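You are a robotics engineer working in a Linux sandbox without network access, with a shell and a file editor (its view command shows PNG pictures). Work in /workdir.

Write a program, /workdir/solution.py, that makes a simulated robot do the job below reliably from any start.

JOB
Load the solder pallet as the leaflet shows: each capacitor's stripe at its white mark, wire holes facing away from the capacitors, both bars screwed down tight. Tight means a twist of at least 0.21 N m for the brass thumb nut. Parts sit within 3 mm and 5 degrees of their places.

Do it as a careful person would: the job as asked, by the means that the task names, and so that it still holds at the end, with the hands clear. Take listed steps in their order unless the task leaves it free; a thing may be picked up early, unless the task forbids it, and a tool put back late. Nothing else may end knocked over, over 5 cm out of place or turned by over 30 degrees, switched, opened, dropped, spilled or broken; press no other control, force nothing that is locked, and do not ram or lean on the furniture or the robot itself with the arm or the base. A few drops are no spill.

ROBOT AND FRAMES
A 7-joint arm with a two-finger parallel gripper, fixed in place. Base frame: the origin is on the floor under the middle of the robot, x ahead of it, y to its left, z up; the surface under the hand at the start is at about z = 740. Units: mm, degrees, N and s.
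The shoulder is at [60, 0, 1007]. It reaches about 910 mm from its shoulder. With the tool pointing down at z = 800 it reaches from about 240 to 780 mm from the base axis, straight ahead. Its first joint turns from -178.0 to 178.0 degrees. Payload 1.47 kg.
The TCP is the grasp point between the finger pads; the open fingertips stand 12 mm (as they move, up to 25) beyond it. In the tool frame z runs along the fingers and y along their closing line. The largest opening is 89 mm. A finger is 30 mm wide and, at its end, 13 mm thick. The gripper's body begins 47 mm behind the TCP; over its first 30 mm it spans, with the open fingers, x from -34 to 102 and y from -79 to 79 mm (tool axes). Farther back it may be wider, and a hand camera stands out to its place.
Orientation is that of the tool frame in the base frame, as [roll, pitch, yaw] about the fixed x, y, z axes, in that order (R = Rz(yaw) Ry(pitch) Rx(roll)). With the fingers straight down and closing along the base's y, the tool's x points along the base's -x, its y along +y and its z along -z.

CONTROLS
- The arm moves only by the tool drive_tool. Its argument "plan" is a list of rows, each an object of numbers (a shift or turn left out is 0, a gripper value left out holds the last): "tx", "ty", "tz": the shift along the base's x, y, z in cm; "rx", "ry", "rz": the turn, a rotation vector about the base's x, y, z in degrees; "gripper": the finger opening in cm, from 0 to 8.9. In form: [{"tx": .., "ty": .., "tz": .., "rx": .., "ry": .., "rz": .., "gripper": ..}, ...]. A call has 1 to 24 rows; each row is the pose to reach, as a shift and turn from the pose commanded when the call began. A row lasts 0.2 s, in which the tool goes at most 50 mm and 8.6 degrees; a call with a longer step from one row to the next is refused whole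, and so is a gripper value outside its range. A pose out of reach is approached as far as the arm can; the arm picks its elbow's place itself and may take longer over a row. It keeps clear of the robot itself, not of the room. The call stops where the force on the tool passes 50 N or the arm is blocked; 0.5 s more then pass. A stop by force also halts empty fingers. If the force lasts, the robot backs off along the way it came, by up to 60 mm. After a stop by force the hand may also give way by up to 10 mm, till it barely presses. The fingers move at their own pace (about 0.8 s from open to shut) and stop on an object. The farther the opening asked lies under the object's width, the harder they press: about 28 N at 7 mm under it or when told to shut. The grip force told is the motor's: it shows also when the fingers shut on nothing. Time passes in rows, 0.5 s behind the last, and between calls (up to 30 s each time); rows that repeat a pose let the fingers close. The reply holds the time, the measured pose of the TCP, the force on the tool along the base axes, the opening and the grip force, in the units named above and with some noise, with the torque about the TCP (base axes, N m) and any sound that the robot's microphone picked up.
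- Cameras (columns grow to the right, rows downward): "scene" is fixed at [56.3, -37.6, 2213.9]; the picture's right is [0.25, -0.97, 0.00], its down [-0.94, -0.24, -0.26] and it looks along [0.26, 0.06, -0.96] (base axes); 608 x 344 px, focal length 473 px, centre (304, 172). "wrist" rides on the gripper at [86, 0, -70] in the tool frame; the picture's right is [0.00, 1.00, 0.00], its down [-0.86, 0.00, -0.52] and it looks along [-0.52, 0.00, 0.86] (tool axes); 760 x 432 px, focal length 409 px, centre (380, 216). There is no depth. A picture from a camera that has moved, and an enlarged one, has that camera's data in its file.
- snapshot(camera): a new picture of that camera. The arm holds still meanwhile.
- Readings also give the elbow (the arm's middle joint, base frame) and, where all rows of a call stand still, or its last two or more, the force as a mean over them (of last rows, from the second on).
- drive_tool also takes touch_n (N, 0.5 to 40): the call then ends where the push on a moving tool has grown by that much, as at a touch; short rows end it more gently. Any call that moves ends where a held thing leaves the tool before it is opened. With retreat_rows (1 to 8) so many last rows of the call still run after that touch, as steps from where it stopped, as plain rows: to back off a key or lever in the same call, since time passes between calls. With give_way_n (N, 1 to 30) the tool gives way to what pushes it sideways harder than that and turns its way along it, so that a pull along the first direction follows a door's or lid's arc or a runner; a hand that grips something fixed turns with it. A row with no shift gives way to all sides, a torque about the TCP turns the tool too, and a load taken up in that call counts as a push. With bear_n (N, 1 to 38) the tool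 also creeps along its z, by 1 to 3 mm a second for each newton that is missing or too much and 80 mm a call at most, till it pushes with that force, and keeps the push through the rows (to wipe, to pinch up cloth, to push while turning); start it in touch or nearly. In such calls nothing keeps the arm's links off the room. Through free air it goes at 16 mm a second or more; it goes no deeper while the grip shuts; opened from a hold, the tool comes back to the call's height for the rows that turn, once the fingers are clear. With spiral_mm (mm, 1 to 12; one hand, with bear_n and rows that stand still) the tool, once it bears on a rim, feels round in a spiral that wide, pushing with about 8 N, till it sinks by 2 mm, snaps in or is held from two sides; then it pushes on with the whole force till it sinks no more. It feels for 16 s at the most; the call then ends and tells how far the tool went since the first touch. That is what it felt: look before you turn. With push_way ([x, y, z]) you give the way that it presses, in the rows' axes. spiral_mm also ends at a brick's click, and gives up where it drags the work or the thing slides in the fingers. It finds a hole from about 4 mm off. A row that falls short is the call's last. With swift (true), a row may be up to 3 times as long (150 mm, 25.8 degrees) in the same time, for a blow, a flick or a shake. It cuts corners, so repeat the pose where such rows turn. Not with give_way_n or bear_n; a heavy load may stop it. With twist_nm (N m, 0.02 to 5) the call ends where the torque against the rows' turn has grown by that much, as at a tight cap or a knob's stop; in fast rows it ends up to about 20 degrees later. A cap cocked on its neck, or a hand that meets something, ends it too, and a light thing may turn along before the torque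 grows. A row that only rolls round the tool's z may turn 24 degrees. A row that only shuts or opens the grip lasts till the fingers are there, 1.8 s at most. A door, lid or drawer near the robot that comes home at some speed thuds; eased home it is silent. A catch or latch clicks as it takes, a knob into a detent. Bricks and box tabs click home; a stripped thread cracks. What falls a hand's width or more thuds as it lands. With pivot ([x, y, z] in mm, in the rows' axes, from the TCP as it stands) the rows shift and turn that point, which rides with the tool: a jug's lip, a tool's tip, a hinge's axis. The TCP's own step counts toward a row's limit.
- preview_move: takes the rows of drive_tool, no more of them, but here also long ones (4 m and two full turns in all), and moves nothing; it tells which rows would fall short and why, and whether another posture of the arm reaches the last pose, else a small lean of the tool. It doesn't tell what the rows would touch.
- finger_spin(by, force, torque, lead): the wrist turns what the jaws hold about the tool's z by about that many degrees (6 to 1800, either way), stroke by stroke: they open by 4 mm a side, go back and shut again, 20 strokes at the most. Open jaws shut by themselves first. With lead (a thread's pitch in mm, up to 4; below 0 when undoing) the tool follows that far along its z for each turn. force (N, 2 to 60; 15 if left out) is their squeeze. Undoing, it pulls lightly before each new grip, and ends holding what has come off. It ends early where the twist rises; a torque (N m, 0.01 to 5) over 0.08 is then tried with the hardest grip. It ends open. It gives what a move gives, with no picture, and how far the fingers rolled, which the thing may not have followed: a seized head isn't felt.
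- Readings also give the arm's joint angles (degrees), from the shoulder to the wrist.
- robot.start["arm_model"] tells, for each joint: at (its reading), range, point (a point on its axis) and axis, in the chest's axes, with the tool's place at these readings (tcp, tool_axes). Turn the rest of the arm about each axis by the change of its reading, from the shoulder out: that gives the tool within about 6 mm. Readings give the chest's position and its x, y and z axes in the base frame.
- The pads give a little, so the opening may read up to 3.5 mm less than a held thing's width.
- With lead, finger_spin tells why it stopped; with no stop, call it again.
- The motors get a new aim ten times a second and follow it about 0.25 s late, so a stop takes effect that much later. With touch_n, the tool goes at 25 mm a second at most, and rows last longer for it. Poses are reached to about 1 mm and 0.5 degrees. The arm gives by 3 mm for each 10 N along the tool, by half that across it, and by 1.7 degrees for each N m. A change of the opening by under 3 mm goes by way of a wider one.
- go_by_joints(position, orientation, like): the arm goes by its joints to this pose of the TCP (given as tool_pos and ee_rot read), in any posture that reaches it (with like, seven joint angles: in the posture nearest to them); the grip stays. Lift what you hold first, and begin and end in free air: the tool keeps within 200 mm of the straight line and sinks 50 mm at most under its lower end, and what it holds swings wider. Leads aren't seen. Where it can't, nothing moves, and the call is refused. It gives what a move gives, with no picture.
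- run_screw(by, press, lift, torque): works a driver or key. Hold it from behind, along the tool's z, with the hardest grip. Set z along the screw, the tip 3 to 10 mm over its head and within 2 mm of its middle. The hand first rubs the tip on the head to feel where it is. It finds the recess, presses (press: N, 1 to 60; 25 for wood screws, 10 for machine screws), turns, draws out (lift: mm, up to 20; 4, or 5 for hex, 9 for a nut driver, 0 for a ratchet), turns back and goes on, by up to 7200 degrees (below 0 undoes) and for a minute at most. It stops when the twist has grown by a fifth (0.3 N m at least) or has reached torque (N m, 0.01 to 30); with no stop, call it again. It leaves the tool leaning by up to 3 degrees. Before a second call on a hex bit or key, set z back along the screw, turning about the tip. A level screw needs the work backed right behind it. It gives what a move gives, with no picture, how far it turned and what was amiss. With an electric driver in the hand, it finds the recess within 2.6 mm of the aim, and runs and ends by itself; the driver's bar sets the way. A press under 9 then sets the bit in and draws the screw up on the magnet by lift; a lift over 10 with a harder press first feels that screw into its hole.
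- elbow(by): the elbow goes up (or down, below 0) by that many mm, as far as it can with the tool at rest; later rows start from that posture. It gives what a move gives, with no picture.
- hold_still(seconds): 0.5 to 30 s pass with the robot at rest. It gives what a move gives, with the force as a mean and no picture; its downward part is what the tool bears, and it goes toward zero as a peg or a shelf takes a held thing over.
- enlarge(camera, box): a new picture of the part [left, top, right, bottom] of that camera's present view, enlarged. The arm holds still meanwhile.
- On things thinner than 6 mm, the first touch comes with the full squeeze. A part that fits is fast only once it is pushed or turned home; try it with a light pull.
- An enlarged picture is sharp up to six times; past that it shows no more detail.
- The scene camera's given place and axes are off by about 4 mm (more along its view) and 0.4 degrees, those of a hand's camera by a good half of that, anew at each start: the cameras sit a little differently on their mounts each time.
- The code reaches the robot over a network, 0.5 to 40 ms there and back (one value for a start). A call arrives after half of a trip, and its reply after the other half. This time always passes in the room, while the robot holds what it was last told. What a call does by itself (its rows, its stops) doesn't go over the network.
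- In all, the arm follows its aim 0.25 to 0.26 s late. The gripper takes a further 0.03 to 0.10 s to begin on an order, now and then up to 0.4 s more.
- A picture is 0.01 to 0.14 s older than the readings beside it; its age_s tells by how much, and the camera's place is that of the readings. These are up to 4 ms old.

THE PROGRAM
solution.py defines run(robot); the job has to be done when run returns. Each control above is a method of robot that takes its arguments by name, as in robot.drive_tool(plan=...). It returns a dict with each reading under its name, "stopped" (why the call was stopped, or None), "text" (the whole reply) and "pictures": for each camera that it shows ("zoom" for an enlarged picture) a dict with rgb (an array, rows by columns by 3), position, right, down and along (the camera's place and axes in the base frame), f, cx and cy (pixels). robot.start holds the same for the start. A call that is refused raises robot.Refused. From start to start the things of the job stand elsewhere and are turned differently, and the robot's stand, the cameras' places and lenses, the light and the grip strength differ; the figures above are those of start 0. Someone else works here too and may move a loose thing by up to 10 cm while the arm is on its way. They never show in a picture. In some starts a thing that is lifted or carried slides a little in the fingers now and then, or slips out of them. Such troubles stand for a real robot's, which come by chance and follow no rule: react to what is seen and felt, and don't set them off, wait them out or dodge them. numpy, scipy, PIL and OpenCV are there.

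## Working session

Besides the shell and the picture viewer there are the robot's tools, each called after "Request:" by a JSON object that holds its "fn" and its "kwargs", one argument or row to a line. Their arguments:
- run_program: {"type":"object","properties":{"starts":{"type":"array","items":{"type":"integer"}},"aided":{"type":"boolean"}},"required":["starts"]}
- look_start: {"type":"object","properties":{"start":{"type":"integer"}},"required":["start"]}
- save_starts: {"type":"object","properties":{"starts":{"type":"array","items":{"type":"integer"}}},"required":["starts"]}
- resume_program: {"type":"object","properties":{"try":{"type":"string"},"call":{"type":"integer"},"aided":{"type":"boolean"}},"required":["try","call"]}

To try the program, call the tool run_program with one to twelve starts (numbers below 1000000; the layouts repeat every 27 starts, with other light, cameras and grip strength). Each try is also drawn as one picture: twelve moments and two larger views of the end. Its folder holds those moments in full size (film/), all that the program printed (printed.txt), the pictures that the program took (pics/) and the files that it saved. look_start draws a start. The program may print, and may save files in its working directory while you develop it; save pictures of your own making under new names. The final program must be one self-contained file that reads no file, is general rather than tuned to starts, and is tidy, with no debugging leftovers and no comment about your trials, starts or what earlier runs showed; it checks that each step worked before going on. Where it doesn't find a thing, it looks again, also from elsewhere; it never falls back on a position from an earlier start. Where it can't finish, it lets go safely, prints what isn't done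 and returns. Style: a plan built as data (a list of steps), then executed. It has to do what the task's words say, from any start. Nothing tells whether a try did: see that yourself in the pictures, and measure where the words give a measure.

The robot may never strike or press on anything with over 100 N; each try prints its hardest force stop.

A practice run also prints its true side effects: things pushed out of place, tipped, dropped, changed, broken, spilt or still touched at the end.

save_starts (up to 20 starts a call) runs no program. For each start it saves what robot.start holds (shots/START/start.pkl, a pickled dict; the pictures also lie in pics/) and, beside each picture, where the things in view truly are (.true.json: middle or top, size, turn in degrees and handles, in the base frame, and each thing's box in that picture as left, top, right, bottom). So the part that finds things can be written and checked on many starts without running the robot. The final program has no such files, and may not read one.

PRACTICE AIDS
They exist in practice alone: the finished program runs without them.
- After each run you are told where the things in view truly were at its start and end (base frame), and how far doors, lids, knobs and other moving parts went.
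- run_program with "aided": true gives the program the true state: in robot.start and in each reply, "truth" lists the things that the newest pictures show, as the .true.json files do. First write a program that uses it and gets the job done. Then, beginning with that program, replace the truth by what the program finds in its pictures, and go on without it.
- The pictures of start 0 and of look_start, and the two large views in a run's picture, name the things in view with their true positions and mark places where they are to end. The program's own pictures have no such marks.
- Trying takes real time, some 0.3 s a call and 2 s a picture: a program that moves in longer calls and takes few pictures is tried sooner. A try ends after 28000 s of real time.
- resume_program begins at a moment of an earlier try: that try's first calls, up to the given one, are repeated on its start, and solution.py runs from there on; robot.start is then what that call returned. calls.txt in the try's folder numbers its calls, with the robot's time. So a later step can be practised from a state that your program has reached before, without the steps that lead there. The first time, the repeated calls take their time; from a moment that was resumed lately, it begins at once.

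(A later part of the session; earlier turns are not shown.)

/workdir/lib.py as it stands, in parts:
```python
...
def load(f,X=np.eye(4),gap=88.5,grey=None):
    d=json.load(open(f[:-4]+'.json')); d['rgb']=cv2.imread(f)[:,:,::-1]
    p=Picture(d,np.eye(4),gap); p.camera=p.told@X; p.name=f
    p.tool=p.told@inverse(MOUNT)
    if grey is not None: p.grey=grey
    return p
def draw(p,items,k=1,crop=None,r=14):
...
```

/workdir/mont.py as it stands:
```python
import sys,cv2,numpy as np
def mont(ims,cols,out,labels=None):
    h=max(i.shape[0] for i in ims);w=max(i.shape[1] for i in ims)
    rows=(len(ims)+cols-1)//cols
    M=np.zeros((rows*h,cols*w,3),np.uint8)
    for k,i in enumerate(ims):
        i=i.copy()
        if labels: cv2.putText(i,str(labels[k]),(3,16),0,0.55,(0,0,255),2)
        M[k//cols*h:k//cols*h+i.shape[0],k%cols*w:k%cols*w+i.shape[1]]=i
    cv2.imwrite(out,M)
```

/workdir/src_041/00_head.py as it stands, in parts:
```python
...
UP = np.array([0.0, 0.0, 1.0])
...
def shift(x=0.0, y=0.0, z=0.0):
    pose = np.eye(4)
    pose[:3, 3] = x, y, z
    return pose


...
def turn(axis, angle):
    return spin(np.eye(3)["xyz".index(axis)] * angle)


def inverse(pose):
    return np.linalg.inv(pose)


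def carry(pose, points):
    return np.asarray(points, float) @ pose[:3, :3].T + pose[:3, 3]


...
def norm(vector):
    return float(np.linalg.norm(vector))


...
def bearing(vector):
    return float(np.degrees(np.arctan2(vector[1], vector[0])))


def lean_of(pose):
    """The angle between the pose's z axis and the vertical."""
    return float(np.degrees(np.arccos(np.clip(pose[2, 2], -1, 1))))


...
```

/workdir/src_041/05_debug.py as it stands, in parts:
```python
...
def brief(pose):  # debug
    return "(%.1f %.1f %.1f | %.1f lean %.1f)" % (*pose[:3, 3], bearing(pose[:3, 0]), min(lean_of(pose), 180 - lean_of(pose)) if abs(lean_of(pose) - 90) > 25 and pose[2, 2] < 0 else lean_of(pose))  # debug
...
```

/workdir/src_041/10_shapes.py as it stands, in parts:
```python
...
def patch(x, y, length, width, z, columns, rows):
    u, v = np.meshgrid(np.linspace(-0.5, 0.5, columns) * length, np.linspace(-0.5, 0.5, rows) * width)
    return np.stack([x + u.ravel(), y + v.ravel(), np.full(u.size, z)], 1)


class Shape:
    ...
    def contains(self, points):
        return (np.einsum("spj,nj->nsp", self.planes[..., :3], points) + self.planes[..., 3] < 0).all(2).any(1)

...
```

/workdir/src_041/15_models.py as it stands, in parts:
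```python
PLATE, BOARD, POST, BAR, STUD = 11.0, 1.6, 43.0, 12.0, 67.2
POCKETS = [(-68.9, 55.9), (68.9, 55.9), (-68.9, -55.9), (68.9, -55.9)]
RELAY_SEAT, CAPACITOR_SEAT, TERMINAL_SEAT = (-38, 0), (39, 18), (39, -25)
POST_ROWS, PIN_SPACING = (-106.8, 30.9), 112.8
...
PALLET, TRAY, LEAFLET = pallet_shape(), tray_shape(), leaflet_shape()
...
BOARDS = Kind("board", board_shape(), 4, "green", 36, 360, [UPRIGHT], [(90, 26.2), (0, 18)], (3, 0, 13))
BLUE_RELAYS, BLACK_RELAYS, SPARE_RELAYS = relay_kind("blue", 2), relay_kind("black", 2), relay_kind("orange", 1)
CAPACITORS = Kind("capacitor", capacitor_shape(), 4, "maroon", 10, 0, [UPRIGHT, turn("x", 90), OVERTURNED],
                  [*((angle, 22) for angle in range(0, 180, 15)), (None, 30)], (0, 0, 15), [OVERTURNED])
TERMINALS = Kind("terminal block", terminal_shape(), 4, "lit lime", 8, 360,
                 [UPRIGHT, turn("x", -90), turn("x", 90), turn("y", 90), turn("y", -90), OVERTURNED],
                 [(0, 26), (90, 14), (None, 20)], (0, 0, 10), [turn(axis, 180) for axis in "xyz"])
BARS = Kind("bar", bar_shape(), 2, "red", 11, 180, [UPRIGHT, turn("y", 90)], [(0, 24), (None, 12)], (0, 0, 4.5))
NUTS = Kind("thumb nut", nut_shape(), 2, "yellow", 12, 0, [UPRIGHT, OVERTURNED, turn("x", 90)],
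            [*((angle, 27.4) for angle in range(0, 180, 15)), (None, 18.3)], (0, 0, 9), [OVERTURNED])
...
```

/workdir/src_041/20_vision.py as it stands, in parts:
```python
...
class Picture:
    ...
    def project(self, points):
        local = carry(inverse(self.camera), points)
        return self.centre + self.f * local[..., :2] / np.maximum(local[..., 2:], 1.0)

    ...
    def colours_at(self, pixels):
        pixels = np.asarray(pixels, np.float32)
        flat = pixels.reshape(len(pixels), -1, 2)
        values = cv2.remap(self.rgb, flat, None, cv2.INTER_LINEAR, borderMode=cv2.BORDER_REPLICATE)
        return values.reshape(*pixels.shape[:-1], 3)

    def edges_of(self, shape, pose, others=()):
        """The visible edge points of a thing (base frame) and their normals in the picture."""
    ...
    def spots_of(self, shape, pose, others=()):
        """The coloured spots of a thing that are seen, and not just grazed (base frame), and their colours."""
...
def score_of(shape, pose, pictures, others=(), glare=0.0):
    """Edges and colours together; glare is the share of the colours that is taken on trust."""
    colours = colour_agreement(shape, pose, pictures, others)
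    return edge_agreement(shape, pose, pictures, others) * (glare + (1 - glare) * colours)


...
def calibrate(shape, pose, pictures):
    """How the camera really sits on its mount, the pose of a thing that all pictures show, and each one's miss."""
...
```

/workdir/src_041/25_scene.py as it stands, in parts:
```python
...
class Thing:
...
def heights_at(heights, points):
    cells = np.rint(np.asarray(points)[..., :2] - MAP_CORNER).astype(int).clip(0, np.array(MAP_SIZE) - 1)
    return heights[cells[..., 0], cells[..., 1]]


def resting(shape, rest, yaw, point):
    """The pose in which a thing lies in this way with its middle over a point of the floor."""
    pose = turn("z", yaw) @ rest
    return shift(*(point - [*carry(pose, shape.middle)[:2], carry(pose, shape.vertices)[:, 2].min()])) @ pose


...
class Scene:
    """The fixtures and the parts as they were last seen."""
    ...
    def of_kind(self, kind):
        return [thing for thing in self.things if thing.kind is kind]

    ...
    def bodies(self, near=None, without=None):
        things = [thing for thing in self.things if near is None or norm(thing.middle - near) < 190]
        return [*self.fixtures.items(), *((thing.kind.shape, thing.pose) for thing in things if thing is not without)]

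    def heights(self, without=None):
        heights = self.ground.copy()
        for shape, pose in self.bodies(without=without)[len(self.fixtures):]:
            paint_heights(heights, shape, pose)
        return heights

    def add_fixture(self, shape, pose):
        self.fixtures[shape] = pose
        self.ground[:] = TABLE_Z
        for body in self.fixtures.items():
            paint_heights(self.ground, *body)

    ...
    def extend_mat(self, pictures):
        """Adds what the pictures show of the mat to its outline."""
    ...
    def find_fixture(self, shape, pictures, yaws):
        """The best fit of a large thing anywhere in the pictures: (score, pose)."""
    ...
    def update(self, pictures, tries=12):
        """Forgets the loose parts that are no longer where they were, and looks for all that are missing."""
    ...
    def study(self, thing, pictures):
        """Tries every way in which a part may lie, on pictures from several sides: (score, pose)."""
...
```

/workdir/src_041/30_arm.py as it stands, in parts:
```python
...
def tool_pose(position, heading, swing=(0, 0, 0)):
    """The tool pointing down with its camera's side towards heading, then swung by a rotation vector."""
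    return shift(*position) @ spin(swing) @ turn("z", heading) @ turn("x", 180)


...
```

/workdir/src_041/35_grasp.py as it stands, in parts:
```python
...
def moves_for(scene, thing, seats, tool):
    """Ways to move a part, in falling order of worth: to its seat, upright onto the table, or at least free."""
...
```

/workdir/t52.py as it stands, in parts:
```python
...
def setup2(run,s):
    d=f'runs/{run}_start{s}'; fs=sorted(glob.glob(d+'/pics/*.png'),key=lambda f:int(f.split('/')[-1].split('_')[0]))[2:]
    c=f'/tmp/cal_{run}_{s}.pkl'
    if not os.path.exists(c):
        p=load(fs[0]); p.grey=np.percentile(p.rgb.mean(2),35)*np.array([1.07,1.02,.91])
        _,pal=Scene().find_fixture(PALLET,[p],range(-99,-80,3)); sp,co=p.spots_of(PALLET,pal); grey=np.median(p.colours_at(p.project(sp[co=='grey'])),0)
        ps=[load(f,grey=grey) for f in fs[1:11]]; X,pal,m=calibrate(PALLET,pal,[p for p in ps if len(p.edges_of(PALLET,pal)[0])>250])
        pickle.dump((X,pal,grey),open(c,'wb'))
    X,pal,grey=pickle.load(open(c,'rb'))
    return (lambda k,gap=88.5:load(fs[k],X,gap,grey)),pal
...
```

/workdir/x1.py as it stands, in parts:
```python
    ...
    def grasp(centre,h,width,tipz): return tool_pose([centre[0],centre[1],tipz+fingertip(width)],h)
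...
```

View /workdir/view/b.png

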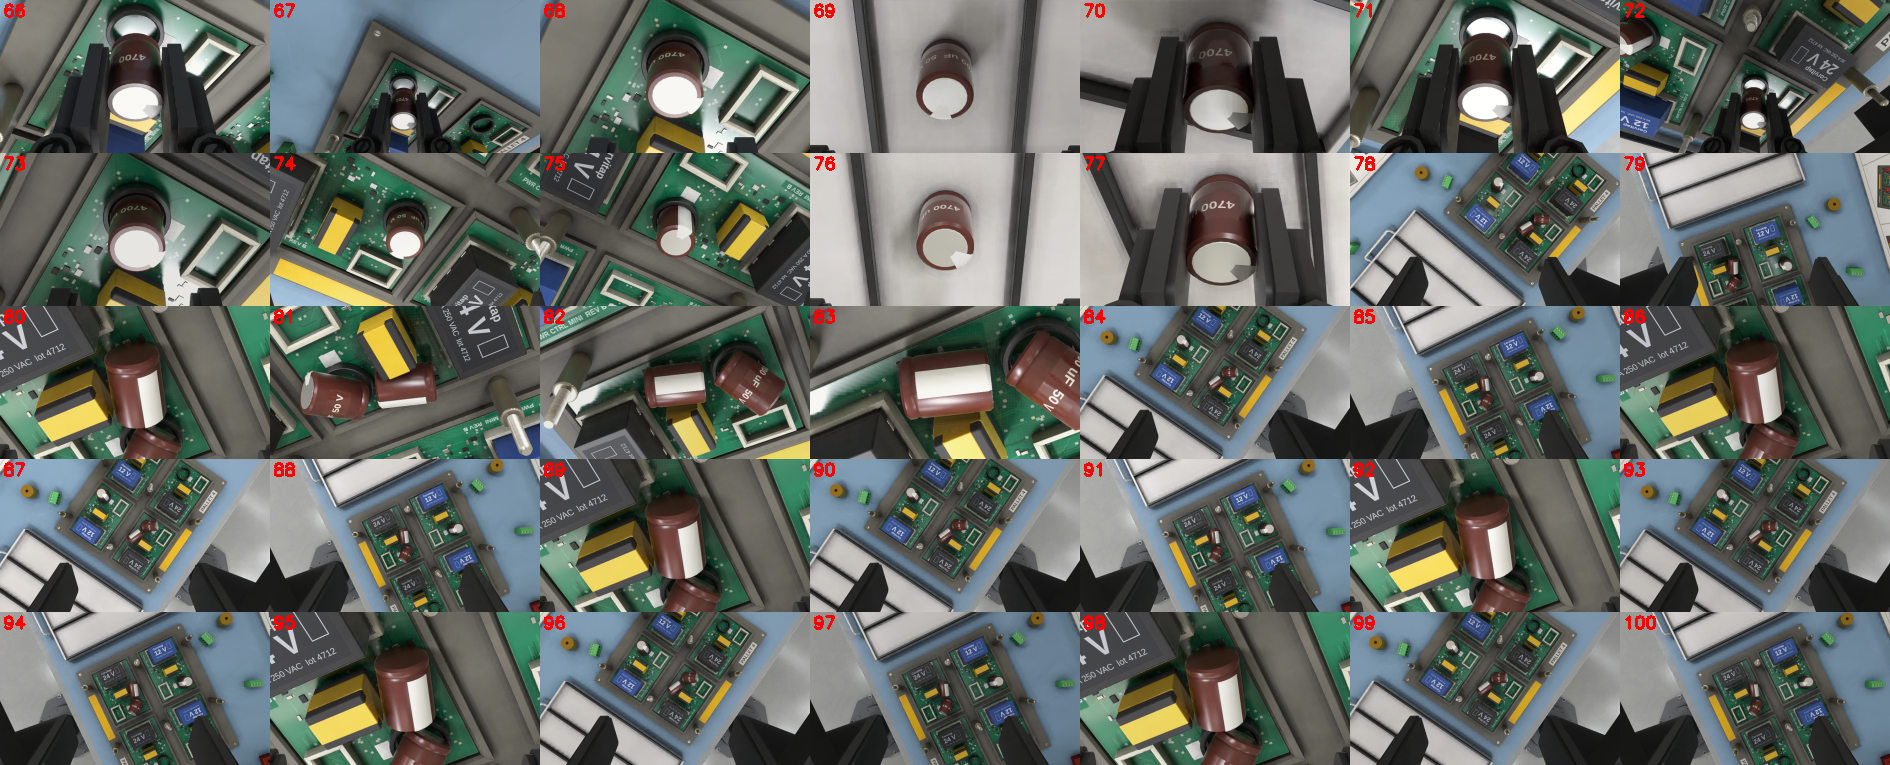

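View /workdir/view/a.png

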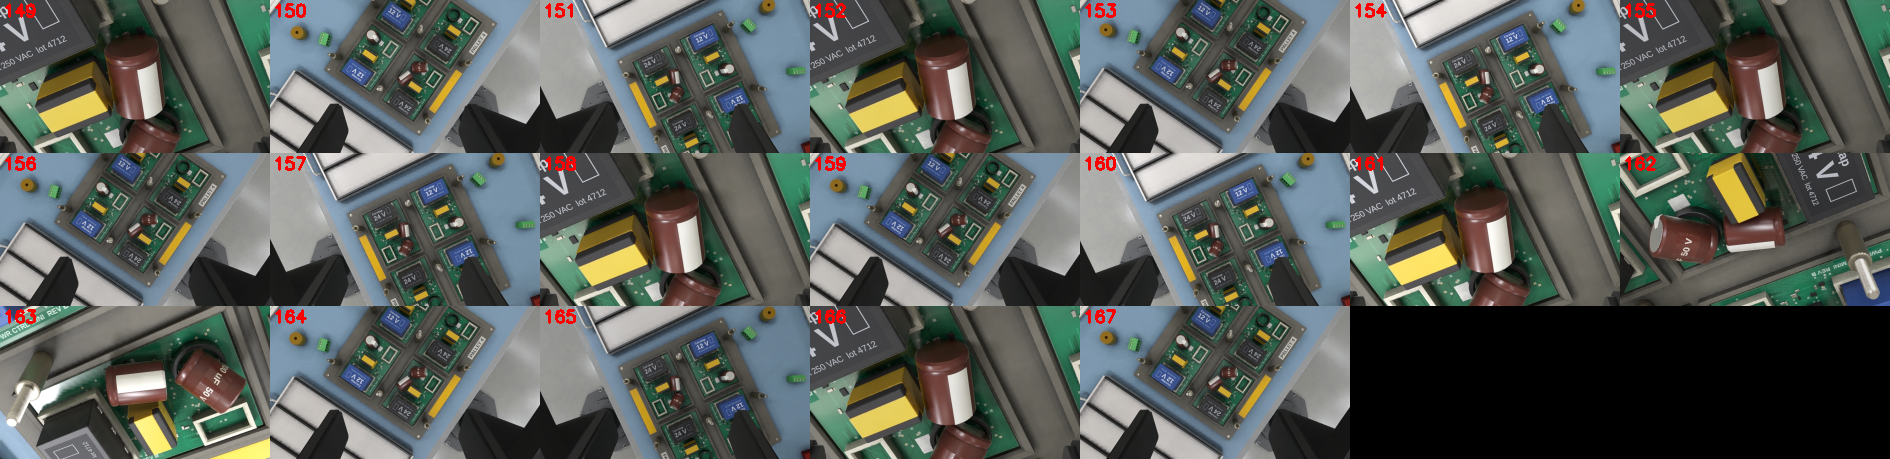

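```bash
cd /workdir && cat src/35_grasp.py; cat t20.py | head -60
```

```text
# ---------------------------------------------------------------- choosing how to take hold

SPARE_OPENING, HEADROOM, MOST_LEAN = 8.0, 1.2, 61.0
DETOUR, AWKWARD = 5.0, 17.0  # the cost of setting a part down on the way; a cost at which a second detour pays
MARGINS = ((0, 9.0), (1.5, 4.0), (3, 1.5), (5, 0.5), (8, 0.0))  # free room round the hand, and its cost

# Families of grasps: the hand's slants in the pads' plane and its tilts across it, the fingertips' depths and offsets.
PLAIN = ((0,), (0,), (2, 0, -2.5, -5), (0, -5, 5))
SLANTED = (range(-180, 180, 10), (0,), (2, 0, -2.5, -5), range(-10, 11, 5))
MAKESHIFT = (range(-180, 180, 15), (0, -6, 6, -10, 10), (2, 0, -2, -4.5, -7, -10), range(-20, 21, 4))

Grasp = namedtuple("Grasp", "tool entry width cost")  # the tool in the part's frame: holding it, and before shutting
Move = namedtuple("Move", "cost grasp goal")


@lru_cache(64)
def hand_points(width, gap):
    """Points on the hand (tool frame), opened to gap and as long as when it has shut on width."""
    tip, points = fingertip(width), [patch(34, 0, 136, 158, -47, 16, 18)]
    for side in (-1, 1):
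        points.append(patch(0, side * (gap / 2 + 6.8), 30.5, 13.6, tip, 8, 4))
        points += [patch(0, side * (gap / 2 + 6.8), 30.5, 13.6, tip - back, 2, 3) for back in range(6, 42, 6)]
        points += [patch(0, side * (gap / 2 + 13.6), 15, 0, tip - back, 3, 1) for back in range(8, 42, 8)]
        points.append(patch(0, side * (gap / 2 + 25), 36, 26, tip - 42, 6, 5))
    points += [patch(32, 0, 165, 158, z, 2, 6) for z in (-77, -120)]
    points += [circle(0, 0, 62, z, 10) for z in (-160, -210, -260)]
    return np.vstack(points)


def is_plain(tool):
    """Whether the tool points straight down, well within the arm's reach."""
    return lean_of(tool) > 175 and 260 < radius_of(tool[:3, 3]) < 680


def grasps_of(thing, slants, tilts, depths, asides):
    """The ways to hold a part as it lies, in which both pads get a bite on it."""
    kind, grasps, up = thing.kind, [], thing.pose[2, :3]
    for rank, (angle, width) in enumerate(kind.grips):
        closing = shift(z=width / 2) @ turn("x", 90) if angle is None else shift(*kind.middle) @ turn("z", angle - 90)
        face = carry(closing @ turn("x", 90), patch(0, 0, 40, 40, 0, 81, 81))
        to_pad = (width / 2 - 0.5) * closing[:3, 1]
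        face = face[kind.shape.contains(face - to_pad) & kind.shape.contains(face + to_pad)]
        for flip, slant, tilt in product((0, 180), slants, tilts):
            frame = closing @ turn("y", slant) @ turn("x", 180) @ turn("z", flip)
            tilted = turned_about(frame, frame[:3, 3], tilt * unit(np.cross(frame[:3, 1], up)))
            if 180 - lean_of(thing.pose @ tilted) > MOST_LEAN:
                continue
            x, _, z = carry(inverse(frame), face).T
            for depth, aside in product(depths, asides):
                bite = np.minimum(depth - z - width / 2 * abs(np.radians(tilt)), 15 - abs(x - aside)).max()
                cost = (0.5 * (2 - depth) + 0.25 * abs(aside) + 0.4 * abs(tilt) + max(0, 6 - bite)
                        + (0.3 * rank if kind.period else 0) + 2 * (angle is None))
                if bite >= 3:
                    offset = shift(aside, 0, depth - fingertip(width))
                    grasps.append(Grasp(frame @ offset, tilted @ offset, width, cost))
    return grasps


class Room:
    """How much room the hand has among the things, judged by a map of heights."""

    def __init__(self, heights):
        self.heights = heights
        discs = [cv2.getStructuringElement(cv2.MORPH_ELLIPSE, (int(2 * margin) | 1,) * 2) for margin, _ in MARGINS]
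        self.grown = [cv2.dilate(heights, disc) + HEADROOM for disc in discs]

    def crowding(self, poses, points):
        """For each pose, the cost of the room that is left round the points; infinite where they touch."""
        placed = np.einsum("nij,kj->nki", poses[:, :3, :3], points) + poses[:, None, :3, 3]
        costs, left = np.full(len(poses), np.inf), np.arange(len(poses))
        for grown, (_, cost) in zip(self.grown, MARGINS):
            left = left[(placed[left, :, 2] > heights_at(grown, placed[left])).all(1)]
            costs[left] = cost
        return costs

    def costs(self, tools, widths):
        """What it costs to open or shut the fingers at each tool pose, by lean, the arm's strain and room."""
        tools, widths = np.reshape(tools, (-1, 4, 4)), np.array(widths)
        lean = np.degrees(np.arccos(np.clip(-tools[:, 2, 2], -1, 1)))
        strains = np.maximum(strain(tools), strain(shift(z=40) @ tools))
        costs = np.where(lean < MOST_LEAN, (lean / 25) ** 2 + strains, np.inf)
        for width in set(widths):
            some = np.flatnonzero((widths == width) & np.isfinite(costs))
            for chunk in np.array_split(some, len(some) // 500 + 1):
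                costs[chunk] += self.crowding(tools[chunk], hand_points(width, width + SPARE_OPENING))
        return costs


def free_spots(scene, room, kind):
    """Bare places on the table, well away from its edges, for a part to be set down: (spot, cost)."""
    radius = float(np.linalg.norm((kind.shape.vertices - kind.shape.middle)[:, :2], axis=1).max())
    spots = patch(500, 0, 600, 1200, TABLE_Z, 61, 121)
    bare = heights_at(cv2.distanceTransform((room.heights < TABLE_Z + 0.5).astype(np.uint8), cv2.DIST_L2, 3), spots)
    inside, out = scene.inland(spots), np.linalg.norm((spots - SHOULDER)[:, :2], axis=1)
    costs = (np.interp(bare - radius, (-25, 10, 60), (3, 1, 0)) + np.interp(inside, (30, 70, 120, 180), (9, 3, 1, 0))
             + (abs(out - 480) / 170) ** 2)
    costs[(bare < min(radius, 50) + 6) | (inside < 30) | (out > 680) | (out < 260)] = np.inf
    chosen = []
    while len(chosen) < 5 and np.isfinite(costs.min()):
        chosen.append((spots[costs.argmin()], costs.min()))
        costs[np.linalg.norm(spots - chosen[-1][0], axis=1) < 70] = np.inf
    return [(spot, cost - chosen[0][1]) for spot, cost in chosen]


def by_cost(moves, extra=0.0):
    return sorted((move._replace(cost=move.cost + extra) for move in moves), key=lambda move: move.cost)


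def moves_to(goals, grasps, room):
    """Each grasp with each goal that leaves the hand room, the best first."""
    moves, tools = [], np.reshape([grasp.tool for grasp in grasps], (-1, 4, 4))
    for goal, extra in goals:
        costs = room.costs(goal @ tools, [grasp.width for grasp in grasps])
        moves += [Move(grasp.cost + cost + extra, grasp, goal) for grasp, cost in zip(grasps, costs) if cost < np.inf]
    return by_cost(moves)


def moves_to_table(scene, room, kind, rests, grasps):
    """Moves that leave a part on a free spot, lying in one of these ways, its top rather away from the robot."""
    spots, moves = free_spots(scene, room, kind), []
    for rest in rests:
        lying, promising = resting(kind.shape, rest, 0, np.zeros(3)), []
        for grasp in grasps:
            tool, hand = lying @ grasp.tool, hand_points(grasp.width, grasp.width + SPARE_OPENING)
            lean = 180 - lean_of(tool)
            if lean < MOST_LEAN and carry(tool, hand)[:, 2].min() > HEADROOM:
                promising.append(Move(grasp.cost + (lean / 25) ** 2, grasp, lying))
        goals = [(resting(kind.shape, rest, yaw, spot), cost) for spot, cost in spots for yaw in range(0, 360, 30)]
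        goals = [(goal, extra + 4 * max(0, -goal[:3, 2] @ outward(goal[:3, 3]))) for goal, extra in goals
                 if room.crowding(shift(z=2) @ goal[None], kind.shape.points[::2])[0] <= 0.5]
        moves += moves_to(goals, [move.grasp for move in by_cost(promising)[:160]], room)
    return by_cost(moves)


def tipping_into(kind, rests):
    """Tilted poses from which a part drops into one of these rests by itself."""
    tilts = product("y", (-52, 52)) if kind is BARS else product("xy", (-15, 15))
    return [turn(axis, angle) @ rest for axis, angle in tilts for rest in rests]


def moves_for(scene, thing, seats, tool):
    """Ways to move a part, in falling order of worth: to its seat, upright onto the table, or at least free."""
    kind, seats, heights = thing.kind, [(seat, 0) for seat in seats], scene.heights(without=thing)
    paint_heights(heights, kind.shape, thing.pose, up_to=kind.shape.deck)
    room = Room(heights)

    @lru_cache
    def possible(family):
        grasps = grasps_of(thing, *family)
        tools = thing.pose @ np.reshape([grasp.entry for grasp in grasps], (-1, 4, 4))
        turning = np.arccos(((np.einsum("nij,ij->n", tools[:, :3, :3], tool[:3, :3]) - 1) / 2).clip(-1, 1))
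        costs = room.costs(tools, [grasp.width for grasp in grasps]) + 0.3 * turning
        return [grasp._replace(cost=grasp.cost + cost) for grasp, cost in zip(grasps, costs) if np.isfinite(cost)]

    def via_table(rests, family, extra=0.0):
        return by_cost(moves_to_table(scene, room, kind, rests, possible(family)), extra)

    if lean_of(thing.pose) < 3:
        seating = moves_to(seats, grasps_of(thing, *PLAIN), room)
        if seating:
            direct, detour = moves_to(seats, possible(PLAIN), room), seating[0].cost + DETOUR
            yield from (move for move in direct if move.cost < detour + 1)
            yield from by_cost(direct + via_table([UPRIGHT], SLANTED, detour))
            yield from via_table([UPRIGHT], MAKESHIFT)
        return
    on_side = [rest @ turn("z", angle) for rest in kind.rests if abs(rest[2, 2]) < 0.5
               for angle in range(0, 360, 360 if kind.period else 90)]
    for family in (SLANTED, MAKESHIFT):
        raising = via_table([UPRIGHT], family)
        yield from (move for move in raising if move.cost < AWKWARD - DETOUR)
        raising = by_cost(raising + via_table(tipping_into(kind, [UPRIGHT]), family, 3))
        yield from (move for move in raising if move.cost < AWKWARD)
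        yield from by_cost(raising + via_table([] if thing.laid else on_side, family, AWKWARD - DETOUR))
    for rests, family in product((on_side, tipping_into(kind, on_side), [OVERTURNED]), (SLANTED, MAKESHIFT)):
        yield from via_table(rests, family)
# Monte Carlo of the grasp planner for parts dropped anywhere
from lib import *
import lib; lib.log=lambda *a:None
from collections import Counter
rng=np.random.default_rng(int(sys.argv[1]))
pal=shift(450,0,740)@turn('z',-90); tray=pal@shift(-295,36,0)
def scene(stage):
    sc=Scene(); sc.add_fixture(PALLET,pal); sc.add_fixture(TRAY,tray); sc.footing+= [np.array([800,-500]),np.array([300,-520])]
    for i,(x,y) in enumerate(POCKETS):
        b=pal@shift(x,y,PLATE)
        for n,(k,o) in enumerate(((BOARDS,(0,0,0)),(BLUE_RELAYS,(*RELAY_SEAT,BOARD)),(CAPACITORS,(*CAPACITOR_SEAT,BOARD)),(TERMINALS,(*TERMINAL_SEAT,BOARD)))):
            if 4*n+i<stage: t=Thing(k,b@shift(*o),.8); t.seated=True; sc.things.append(t)
    return sc
tool=tool_pose((450,0,900),0)
def drop(sc,kind,where):
    H=sc.heights(); sh=kind.shape
    while True:
        rest=kind.rests[rng.integers(len(kind.rests))]
        p=carry(pal,(rng.uniform(-150,150),rng.uniform(-128,128),0)) if where=='pallet' else carry(tray,(rng.uniform(-135,135),rng.uniform(-200,200),0))
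        pose=resting(sh,rest,rng.uniform(0,360),p)
        V=carry(pose,sh.vertices); lo,hi=V.min(0),V.max(0)
        g=patch(*((lo+hi)/2)[:2],*(hi-lo)[:2],0,24,24); zs=np.linspace(lo[2]+.3,hi[2]-.3,12)
        ins=np.array([sh.contains(carry(inverse(pose),g+[0,0,z])) for z in zs]); ok=ins.any(0); bottom=zs[ins.argmax(0)][ok]-.3; g=g[ok]
        gap=bottom-heights_at(H,g); lift=-gap.min(); c=g[gap+lift<.4][:,:2]
        try: eq=ConvexHull(c).equations
        except Exception: continue
        m=carry(pose,sh.middle)[:2]
        if (eq[:,:2]@m+eq[:,2]).max()<.5: return shift(z=lift)@pose
res=Counter(); bad=[]
import pickle
for n in range(int(sys.argv[2])):
    kind,stage=[(BLUE_RELAYS,4+rng.integers(4)),(CAPACITORS,8+rng.integers(4)),(TERMINALS,12+rng.integers(4)),(NUTS,16)][n%4]
    where=('pallet','tray')[n//4%2]
    sc=scene(stage); pose=drop(sc,kind,where); th=Thing(kind,pose,.8); sc.things.append(th)
    seat=pal@shift(*POCKETS[3],PLATE)@shift(*{'b':RELAY_SEAT,'c':CAPACITOR_SEAT,'t':TERMINAL_SEAT}[kind.name[0]],BOARD) if kind is not NUTS else pal@shift(30.9,0,61.6)
    seats=[seat@turn('z',a) for a in range(0,360,kind.period or 360)]
    t=time.time(); m=next(moves_for(sc,th,seats,tool),None); t=time.time()-t
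    r='none' if m is None else 'tilt' if norm(m.grasp.tool-m.grasp.entry)>.01 else 'ok'
    res[kind.name,where,r]+=1
    if r!="ok" or t>12 or (pose[2,2]<.9 and m.goal[2,2]<.9 and abs(m.goal[2,2]-pose[2,2])<.5): print(kind.name,where,r,brief(inverse(pal if where=='pallet' else tray)@pose),np.round(pose[2,:3]),'%.1fs'%t,m and round(m.cost,1),flush=True); bad.append((kind.name,stage,pose))
print(sorted(res.items()))
```

```bash
cd /workdir && cat t55.py; cat t54.py | head -40; sed -n 366,392p runs/041_start257/calls.txt | tr '\n' ';'
```

```text
"""sensitivity of the calibration: t55.py RUN START N"""
import sys
from t54 import *
run,s,n=sys.argv[1:4]
P=pics(run,s); p=P[0]; sc=Scene()
p.grey=np.percentile(p.rgb.mean(2),35)*np.array([1.07,1.02,.91])
sco,pose=sc.find_fixture(PALLET,[p],range(-99,-80,3))
spots,colours=p.spots_of(PALLET,pose); g=p.colours_at(p.project(spots[colours=='grey'])); p.grey=np.median(g,0)
for q in P: q.grey=p.grey
rng=np.random.default_rng(0)
for i in range(int(n)):
    off=rng.normal(0,.8,3)
    for q in P: q.camera=shift(*-off)@q.told
    show=[q for q in P[1:] if len(q.edges_of(PALLET,pose)[0])>250]
    t=time.time(); m,pl,mi=calibrate(PALLET,pose,show)
    print(off.round(1),m[:3,3].round(1),turn_between(np.eye(4),m).round(2),brief(pl),np.round(mi,2),round(time.time()-t,1))
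"""replay find_pallet + calibration offline: t54.py RUN START"""
import sys
from lib import *
def pics(run,s):
    fs=sorted(glob.glob(f'runs/{run}_start{s}/pics/*_wrist.png'))[1:12]
    return [load(f) for f in fs]
if __name__=='__main__':
    run,s=sys.argv[1:3]
    P=pics(run,s); p=P[0]; sc=Scene()
    p.grey=np.percentile(p.rgb.mean(2),35)*np.array([1.07,1.02,.91])
    for yaws in (range(-99,-80,3),range(0,360,4)):
        sco,pose=sc.find_fixture(PALLET,[p],yaws)
        spots,colours=p.spots_of(PALLET,pose); g=p.colours_at(p.project(spots[colours=='grey'])); p.grey=np.median(g,0)
        print(sco,brief(pose),score_of(PALLET,pose,[p]),edge_agreement(PALLET,pose,[p]),colour_agreement(PALLET,pose,[p]),p.grey)
        if score_of(PALLET,pose,[p])>SURE: break
    for q in P: q.grey=p.grey
    mont([cv2.resize(draw(q,[(PALLET,pose)]),(570,324)) for q in P],3,'view/m236.png',[q.name[-13:-10] for q in P])
    show=[q for q in P[1:] if len(q.edges_of(PALLET,pose)[0])>250]
    m,pl,mi=calibrate(PALLET,pose,show)
    print(m[:3,3],turn_between(np.eye(4),m),brief(pl),np.round(mi,2))
366 661.2 s go_by_joints;367 664.9 s drive_tool;368 665.0 s enlarge;369 675.1 s drive_tool;370 675.2 s snapshot;371 680.4 s drive_tool;372 680.4 s snapshot;373 686.3 s elbow;374 689.3 s drive_tool;375 689.3 s enlarge;376 699.9 s drive_tool;377 699.9 s snapshot;378 705.1 s drive_tool;379 705.1 s snapshot;380 711.8 s elbow;381 714.8 s drive_tool;382 714.8 s enlarge;383 724.5 s drive_tool;384 724.6 s snapshot;385 729.8 s drive_tool;386 729.8 s snapshot;387 736.2 s elbow;388 739.1 s drive_tool;389 739.2 s enlarge;390 749.1 s drive_tool;391 749.2 s snapshot;392 754.4 s drive_tool;
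```

```bash
cd /workdir && export OMP_NUM_THREADS=1 OPENBLAS_NUM_THREADS=1; cat > t60.py <<'E'
# rebuild the state of 041/257 offline
from lib import *
import lib,pickle,os; lib.log=lambda *a:None
d='runs/041_start257'
fs=sorted(glob.glob(d+'/pics/*.png'),key=lambda f:int(f.split('/')[-1].split('_')[0]))[2:]
if not os.path.exists('c257.pkl'):
    P=[load(f) for f in fs[:11]]; p=P[0]; sc=Scene()
    p.grey=np.percentile(p.rgb.mean(2),35)*np.array([1.07,1.02,.91])
    sco,pose=sc.find_fixture(PALLET,[p],range(-99,-80,3))
    spots,colours=p.spots_of(PALLET,pose); g=np.median(p.colours_at(p.project(spots[colours=='grey'])),0)
    for q in P: q.grey=g
    m,pl,mi=calibrate(PALLET,pose,[q for q in P[1:] if len(q.edges_of(PALLET,pose)[0])>250]); print(brief(pl),np.round(mi,2))
    for q in P: q.camera=q.told@m
    sc.add_fixture(PALLET,pl); tray=sc.find_fixture(TRAY,P[1:7],range(-102,-77,6))[1]
    pickle.dump((m,pl,g,tray),open('c257.pkl','wb'))
m,pal,grey,tray=pickle.load(open('c257.pkl','rb'))
def pic(k,gap=88.5): return load(fs[k],m,gap,grey)
def scene(stage=11):
    sc=Scene(); sc.add_fixture(PALLET,pal); sc.add_fixture(TRAY,tray); sc.extend_mat([pic(k) for k in range(1,7)])
    for n,(k,o) in enumerate(((BOARDS,(0,0,0)),(BLUE_RELAYS,(*RELAY_SEAT,BOARD)),(CAPACITORS,(*CAPACITOR_SEAT,BOARD)),(TERMINALS,(*TERMINAL_SEAT,BOARD)))):
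        for i,(x,y) in enumerate(POCKETS):
            if 4*n+i<stage: t=Thing(BLACK_RELAYS if n==1 and i>1 else k,pal@shift(x,y,PLATE)@shift(*o),.8); t.seated=True; sc.things.append(t)
    return sc
if __name__=='__main__':
    sc=scene(); sc.update([pic(78),pic(79)])
    th=[t for t in sc.of_kind(CAPACITORS) if not t.seated][0]; print(th.score,brief(th.pose))
    s,T=sc.study(th,[pic(k) for k in (80,81,82)]); th.pose=T; print(s,brief(T),th.middle,T[:3,2])
    old=sc.of_kind(CAPACITORS)[2]; print('seated score',score_of(old.kind.shape,old.pose,[pic(78),pic(79)],sc.bodies(old.middle,old)),[round(score_of(o.kind.shape,o.pose,[pic(78),pic(79)],sc.bodies(o.middle,o)),2) for o in sc.things])
    s2,T2=sc.study(old,[pic(k) for k in (81,82)]); print(s2,brief(T2),carry(T2,old.kind.shape.middle))
    pickle.dump((T,T2),open('p257.pkl','wb'))
    mont([draw(pic(k),[(th.kind.shape,T),(th.kind.shape,T2)]) for k in (80,81,82,83)],2,'view/a.png',[80,81,82,83])
    seat=pal@shift(*POCKETS[3],PLATE)@shift(*CAPACITOR_SEAT,BOARD); tool=tool_pose((450,0,900),0)
    def tell(name,th):
        t=time.time(); mv=next(moves_for(sc,th,[seat],tool),None)
        print(name,mv and (round(mv.cost,1),mv.grasp.width,brief(th.pose@mv.grasp.entry),brief(mv.goal)),round(time.time()-t,1))
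    th.pose=T@turn('z',bearing(T[2,:2])-90)
    tell('believed',th); old.pose=T2@turn('z',bearing(T2[2,:2])-90); tell('true',th); tell('other',old); sc.things.remove(old); tell('alone',th)
E
python t60.py
```

```text
(526.5 -29.8 740.0 | -90.0 lean 0.0) [0.33 0.15 0.25 0.31 0.18 0.34 0.23 0.11]
0.31784441305631356 (492.7 19.0 762.0 | 164.1 lean 90.0)
0.47967088830658283 (501.7 47.6 764.4 | 161.7 lean 89.7) [496.82941534  32.95458805 764.43580091] [-0.31335302 -0.94962294  0.00511496]
seated score 0.21017605304985026 [0.8, 0.54, 0.64, 0.66, 0.73, 0.61, 0.46, 0.55, 0.57, 0.0, 0.21, 0.79, 0.69, 0.83, 0.94, 0.39, 0.24]
0.5849988386195227 (495.7 6.0 763.2 | -54.7 lean 66.9) [484.21950834  -2.2573707  769.22420553]
believed None 4.3
true None 4.4
other (np.float64(7.9), 22, '(481.7 -10.5 793.2 | 23.0 lean 29.3)', '(540.0 -260.0 740.0 | -150.0 lean 0.0)') 0.8
alone (np.float64(19.3), 30, '(506.5 30.4 791.9 | -18.3 lean 0.3)', '(540.0 -244.6 751.0 | 0.0 lean 90.0)') 0.9
```

View /workdir/view/a.png

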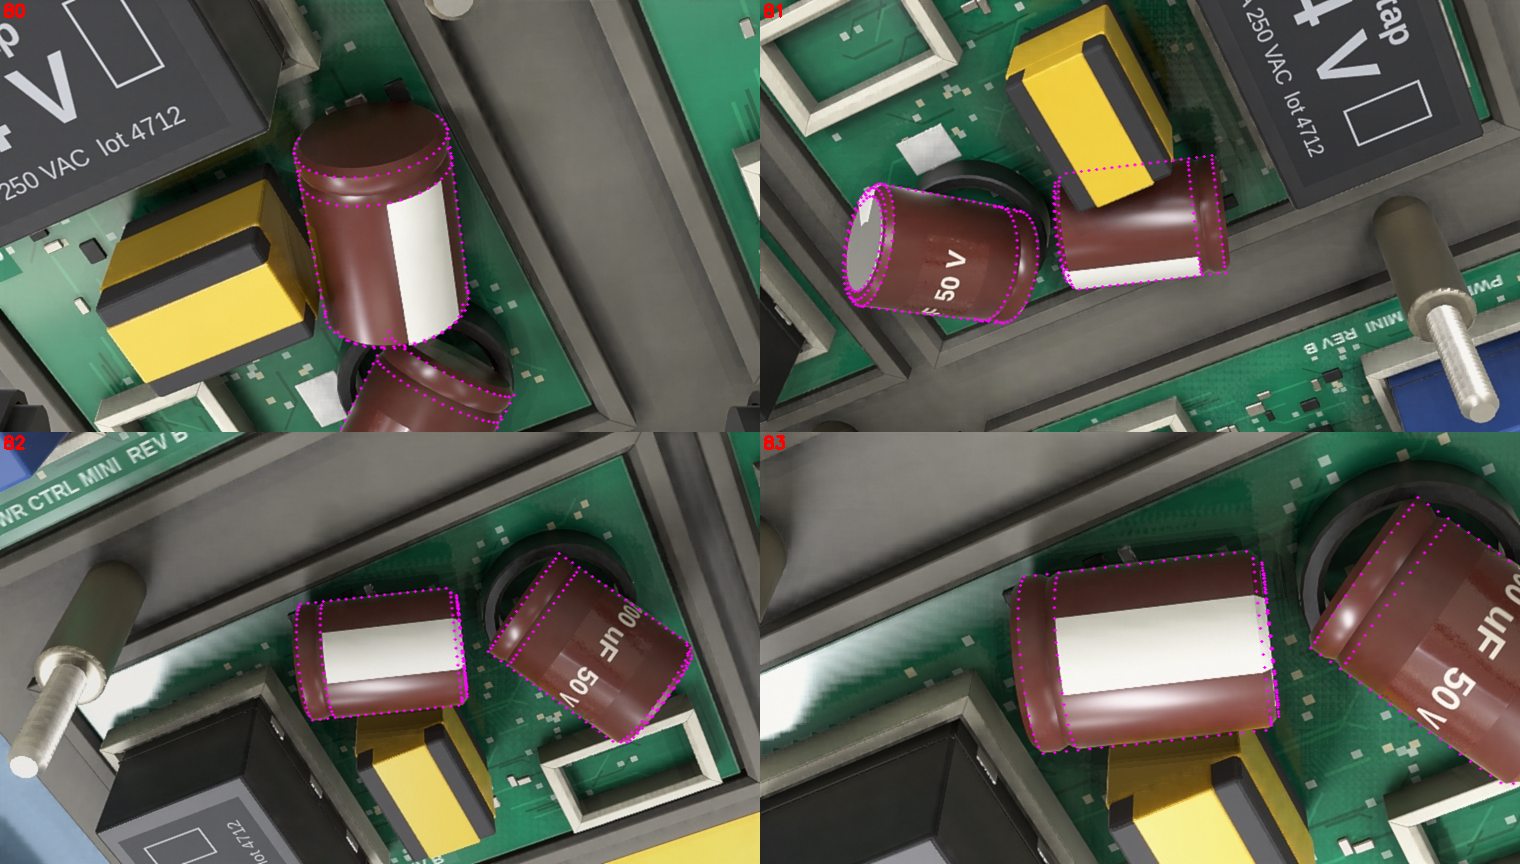

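```bash
cd /workdir && export OMP_NUM_THREADS=1 OPENBLAS_NUM_THREADS=1
cat > t61.py <<'E'
# Monte Carlo: parts dropped on the loaded pallet, rolled up against something; is there a way, with neighbours removed?
from t60 import *
from collections import Counter
from itertools import combinations
from copy import copy
rng=np.random.default_rng(int(sys.argv[1])); tool=tool_pose((450,0,900),0)
def under(sh,pose):
    V=carry(pose,sh.vertices); lo,hi=V.min(0),V.max(0)
    g=patch(*((lo+hi)/2)[:2],*(hi-lo)[:2],0,24,24); zs=np.linspace(lo[2]+.3,hi[2]-.3,14)
    ins=np.array([sh.contains(carry(inverse(pose),g+[0,0,z])) for z in zs]); ok=ins.any(0)
    return g[ok],zs[ins.argmax(0)][ok]-.3
def drop(sc,kind):
    H=sc.heights(); sh=kind.shape
    while True:
        rest=kind.rests[rng.integers(len(kind.rests))] if kind is not CAPACITORS or rng.random()<.3 else kind.rests[1]
        pose=resting(sh,rest,rng.uniform(0,360),carry(pal,(rng.uniform(-150,150),rng.uniform(-128,128),0)))
        g,bottom=under(sh,pose); gap=bottom-heights_at(H,g); lift=-gap.min(); c=g[gap+lift<.6][:,:2]
        m=carry(pose,sh.middle)[:2]
        if lift>22 or len(c)<3 or np.linalg.norm(c-m,axis=1).min()>3: continue
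        a=rng.uniform(0,6.28); d=np.array([np.cos(a),np.sin(a),0]); k=0
        while k<25 and abs((heights_at(H,g+(k+1)*d)-bottom).max()-lift)<.5: k+=1
        return shift(*(k*d+lift*UP))@pose
res=Counter(); base=scene(16); bad=[]
for n in range(int(sys.argv[2])):
    kind,stage=[(BLUE_RELAYS,4+rng.integers(4)),(CAPACITORS,8+rng.integers(4)),(TERMINALS,12+rng.integers(4)),(NUTS,16)][n%4]
    sc=copy(base); sc.things=base.things[:stage]
    if kind is NUTS: sc.things+=[Thing(BARS,pal@shift(x,0,POST),.9) for x in POST_ROWS]
    pose=drop(sc,kind)
    if not kind.period and lean_of(pose)>3: pose=pose@turn('z',bearing(pose[2,:2])-90)
    th=Thing(kind,pose,.8); sc.things=sc.things+[th]
    seat=pal@shift(*POCKETS[3],PLATE)@shift(*{'b':RELAY_SEAT,'c':CAPACITOR_SEAT,'t':TERMINAL_SEAT}[kind.name[0]],BOARD) if kind is not NUTS else pal@shift(30.9,0,61.6)
    seats=[seat@turn('z',a) for a in range(0,360,kind.period or 360)]
    def way(gone):
        s=copy(sc); s.things=[t for t in sc.things if t not in gone]; return next(moves_for(s,th,seats,tool),None)
    near=[t for t in sc.things if t is not th and t.kind not in (BOARDS,BARS) and norm(t.middle-th.middle)<75 and not (kind is NUTS and 'relay' in t.kind.name)]
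    r='ok' if way([]) else 'cleared' if near and way(near) else 'none'
    res[kind.name,r]+=1
    if r!='ok': print(kind.name,stage,r,len(near),carry(inverse(pal),th.middle).round(),np.round(pose[2,:3]),flush=True); bad.append((kind.name,stage,pose,r))
print(sorted(res.items())); pickle.dump(bad,open(f'bad{sys.argv[1]}.pkl','wb'))
E
(timeout 550 python t61.py 1 160 > o0.txt 2>&1 &) ; timeout 550 python t61.py 2 160 > o1.txt 2>&1; sleep 15; cat o0.txt o1.txt
```

```text
terminal block 15 cleared 3 [ 11. -93.  24.] [0. 0. 1.]
terminal block 13 cleared 3 [-55.  84.  24.] [ 0.  0. -1.]
terminal block 15 cleared 3 [ 58. -17.  21.] [ 0. -1.  0.]
thumb nut 16 cleared 2 [-6. 52. 23.] [ 0.  0. -1.]
thumb nut 16 none 1 [61. 94. 23.] [ 0.  0. -1.]
[(('blue relay', 'ok'), 40), (('capacitor', 'ok'), 40), (('terminal block', 'cleared'), 3), (('terminal block', 'ok'), 37), (('thumb nut', 'cleared'), 1), (('thumb nut', 'none'), 1), (('thumb nut', 'ok'), 38)]
terminal block 14 cleared 2 [-80. -84.  25.] [-1.  0.  0.]
capacitor 10 cleared 2 [-88.  11.  25.] [0. 1. 0.]
capacitor 9 cleared 1 [-81. -95.  25.] [0. 1. 0.]
terminal block 15 cleared 3 [-0. 93. 21.] [ 0. -1.  0.]
thumb nut 16 none 2 [-69. -95.  26.] [0. 1. 0.]
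capacitor 10 cleared 2 [-83.  14.  25.] [0. 1. 0.]
thumb nut 16 cleared 2 [-58.  87.  26.] [0. 1. 0.]
terminal block 12 cleared 2 [-12.  64.  24.] [ 0.  0. -1.]
thumb nut 16 none 3 [ 2. 21. 27.] [0. 1. 0.]
terminal block 14 cleared 2 [-10. -49.  24.] [0. 0. 1.]
thumb nut 16 cleared 3 [ 8. 11. 27.] [0. 1. 0.]
thumb nut 16 cleared 2 [-5. 66. 27.] [0. 1. 0.]
thumb nut 16 cleared 2 [-68. -89.  26.] [0. 1. 0.]
[(('blue relay', 'ok'), 40), (('capacitor', 'cleared'), 3), (('capacitor', 'ok'), 37), (('terminal block', 'cleared'), 4), (('terminal block', 'ok'), 36), (('thumb nut', 'cleared'), 4), (('thumb nut', 'none'), 2), (('thumb nut', 'ok'), 34)]
```

```bash
cd /workdir && export OMP_NUM_THREADS=1 OPENBLAS_NUM_THREADS=1; grep -n "seated" src/*.py | cut -c1-170; cat x5.py; cat build.py
```

```text
src/25_scene.py:14:        self.seated = self.studied = self.laid = False  # laid: set down on its side on purpose
src/25_scene.py:23:        return self.seated or self.studied or self.score >= SURE
src/25_scene.py:222:        if not any(other.seated or other.score >= thing.score for other in rivals):
src/25_scene.py:242:        ranking = sorted(self.of_kind(kind), key=lambda thing: (thing.seated, thing.sure, thing.score), reverse=True)
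src/25_scene.py:248:        for thing in [thing for thing in self.things if not thing.seated]:
src/46_work.py:52:            board.seated = edges >= FIRM and self.misfit(board, place.carrier) < 2.5
src/46_work.py:53:            if not board.seated:
src/46_work.py:113:        self.seek(kind, sum(thing.seated for thing in self.scene.of_kind(kind)) + 1, pallet[:3, 3])
src/46_work.py:114:        loose = [thing for thing in self.scene.of_kind(kind) if not thing.seated]
src/46_work.py:138:            thing.seated = False
src/46_work.py:144:                if place.carrier and not place.carrier.thing.seated:
src/46_work.py:150:                    thing.seated, place.thing = True, thing
def run(robot):
    work, steps = Work(robot), make_plan()
    a=work.arm
    for s in steps:
        if s.words.startswith('find') or ' bar on' in s.words or 'put a thumb' in s.words:
            log('STEP',s.words); s.action(work,*s.arguments)
        elif s.words.startswith('screw'):
            log('STEP',s.words); thing=s.arguments[0].thing
            position=thing.pose[:3, 3] + (7 + fingertip(NUT_WIDTH)) * UP
            tool = inverse(thing.pose) @ tool_pose(position, bearing(outward(position)))
            work.take(thing, Grasp(tool, tool, NUT_WIDTH, 0))
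            def stroke(thr,step):
                a.set_gap(36); a.move(tool_pose(a.tool[:3,3]*[0,0,1]+thing.pose[:3,3]*[1,1,0],bearing(outward(position))+20)); a.set_gap(0)
                h=bearing(a.tool[:3,0])
                r=a.call('drive_tool',plan=[{'rz':-step*(i+1)} for i in range(24)],twist_nm=thr)
                ts=[r['torque'][2]]+[a.call('hold_still',seconds=0.5)['torque'][2] for i in range(4)]
                log('ROLL',thr,step,(r['stopped'] or '')[:50],'turned',h-bearing(a.tool[:3,0]),ts,r['grasp_force'],a.gap,r['force'])
            stroke(0.2,2)
            left=2300
            while left>0:
                r=a.call('finger_spin',by=max(6,min(left,1080)),force=15,torque=0.3,lead=1.0)
                log('SPIN',r.get('fingers rolled'),r.get('strokes'),r['stopped'],brief(a.tool))
                left=0 if r['stopped'] else left-r['fingers rolled']
            for thr in (.2,.22,.24,.24,.26,.26,.28,.28,.3,.33): stroke(thr,2 if 'left' in s.words else 1.4)
            a.set_gap(40)
            a.move(shift(z=HOVER) @ a.tool, step=20)
            work.sight_carrier(s.arguments[0]); work.height_on_stud(s.arguments[0])
import glob,sys,re
final='final' in sys.argv
extra=[a for a in sys.argv[1:] if a.endswith('.py')]
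fs=sorted(glob.glob('src/*.py'))
s=''.join(open(f).read() for f in fs if not(final and 'debug' in f))+''.join('\n\n'+open(f).read() for f in extra)
if final: s=''.join(l for l in s.splitlines(True) if not l.rstrip().endswith('# debug'))
open('solution.py','w').write(s); compile(s,'solution.py','exec'); print(len(s.splitlines()),'lines')
```

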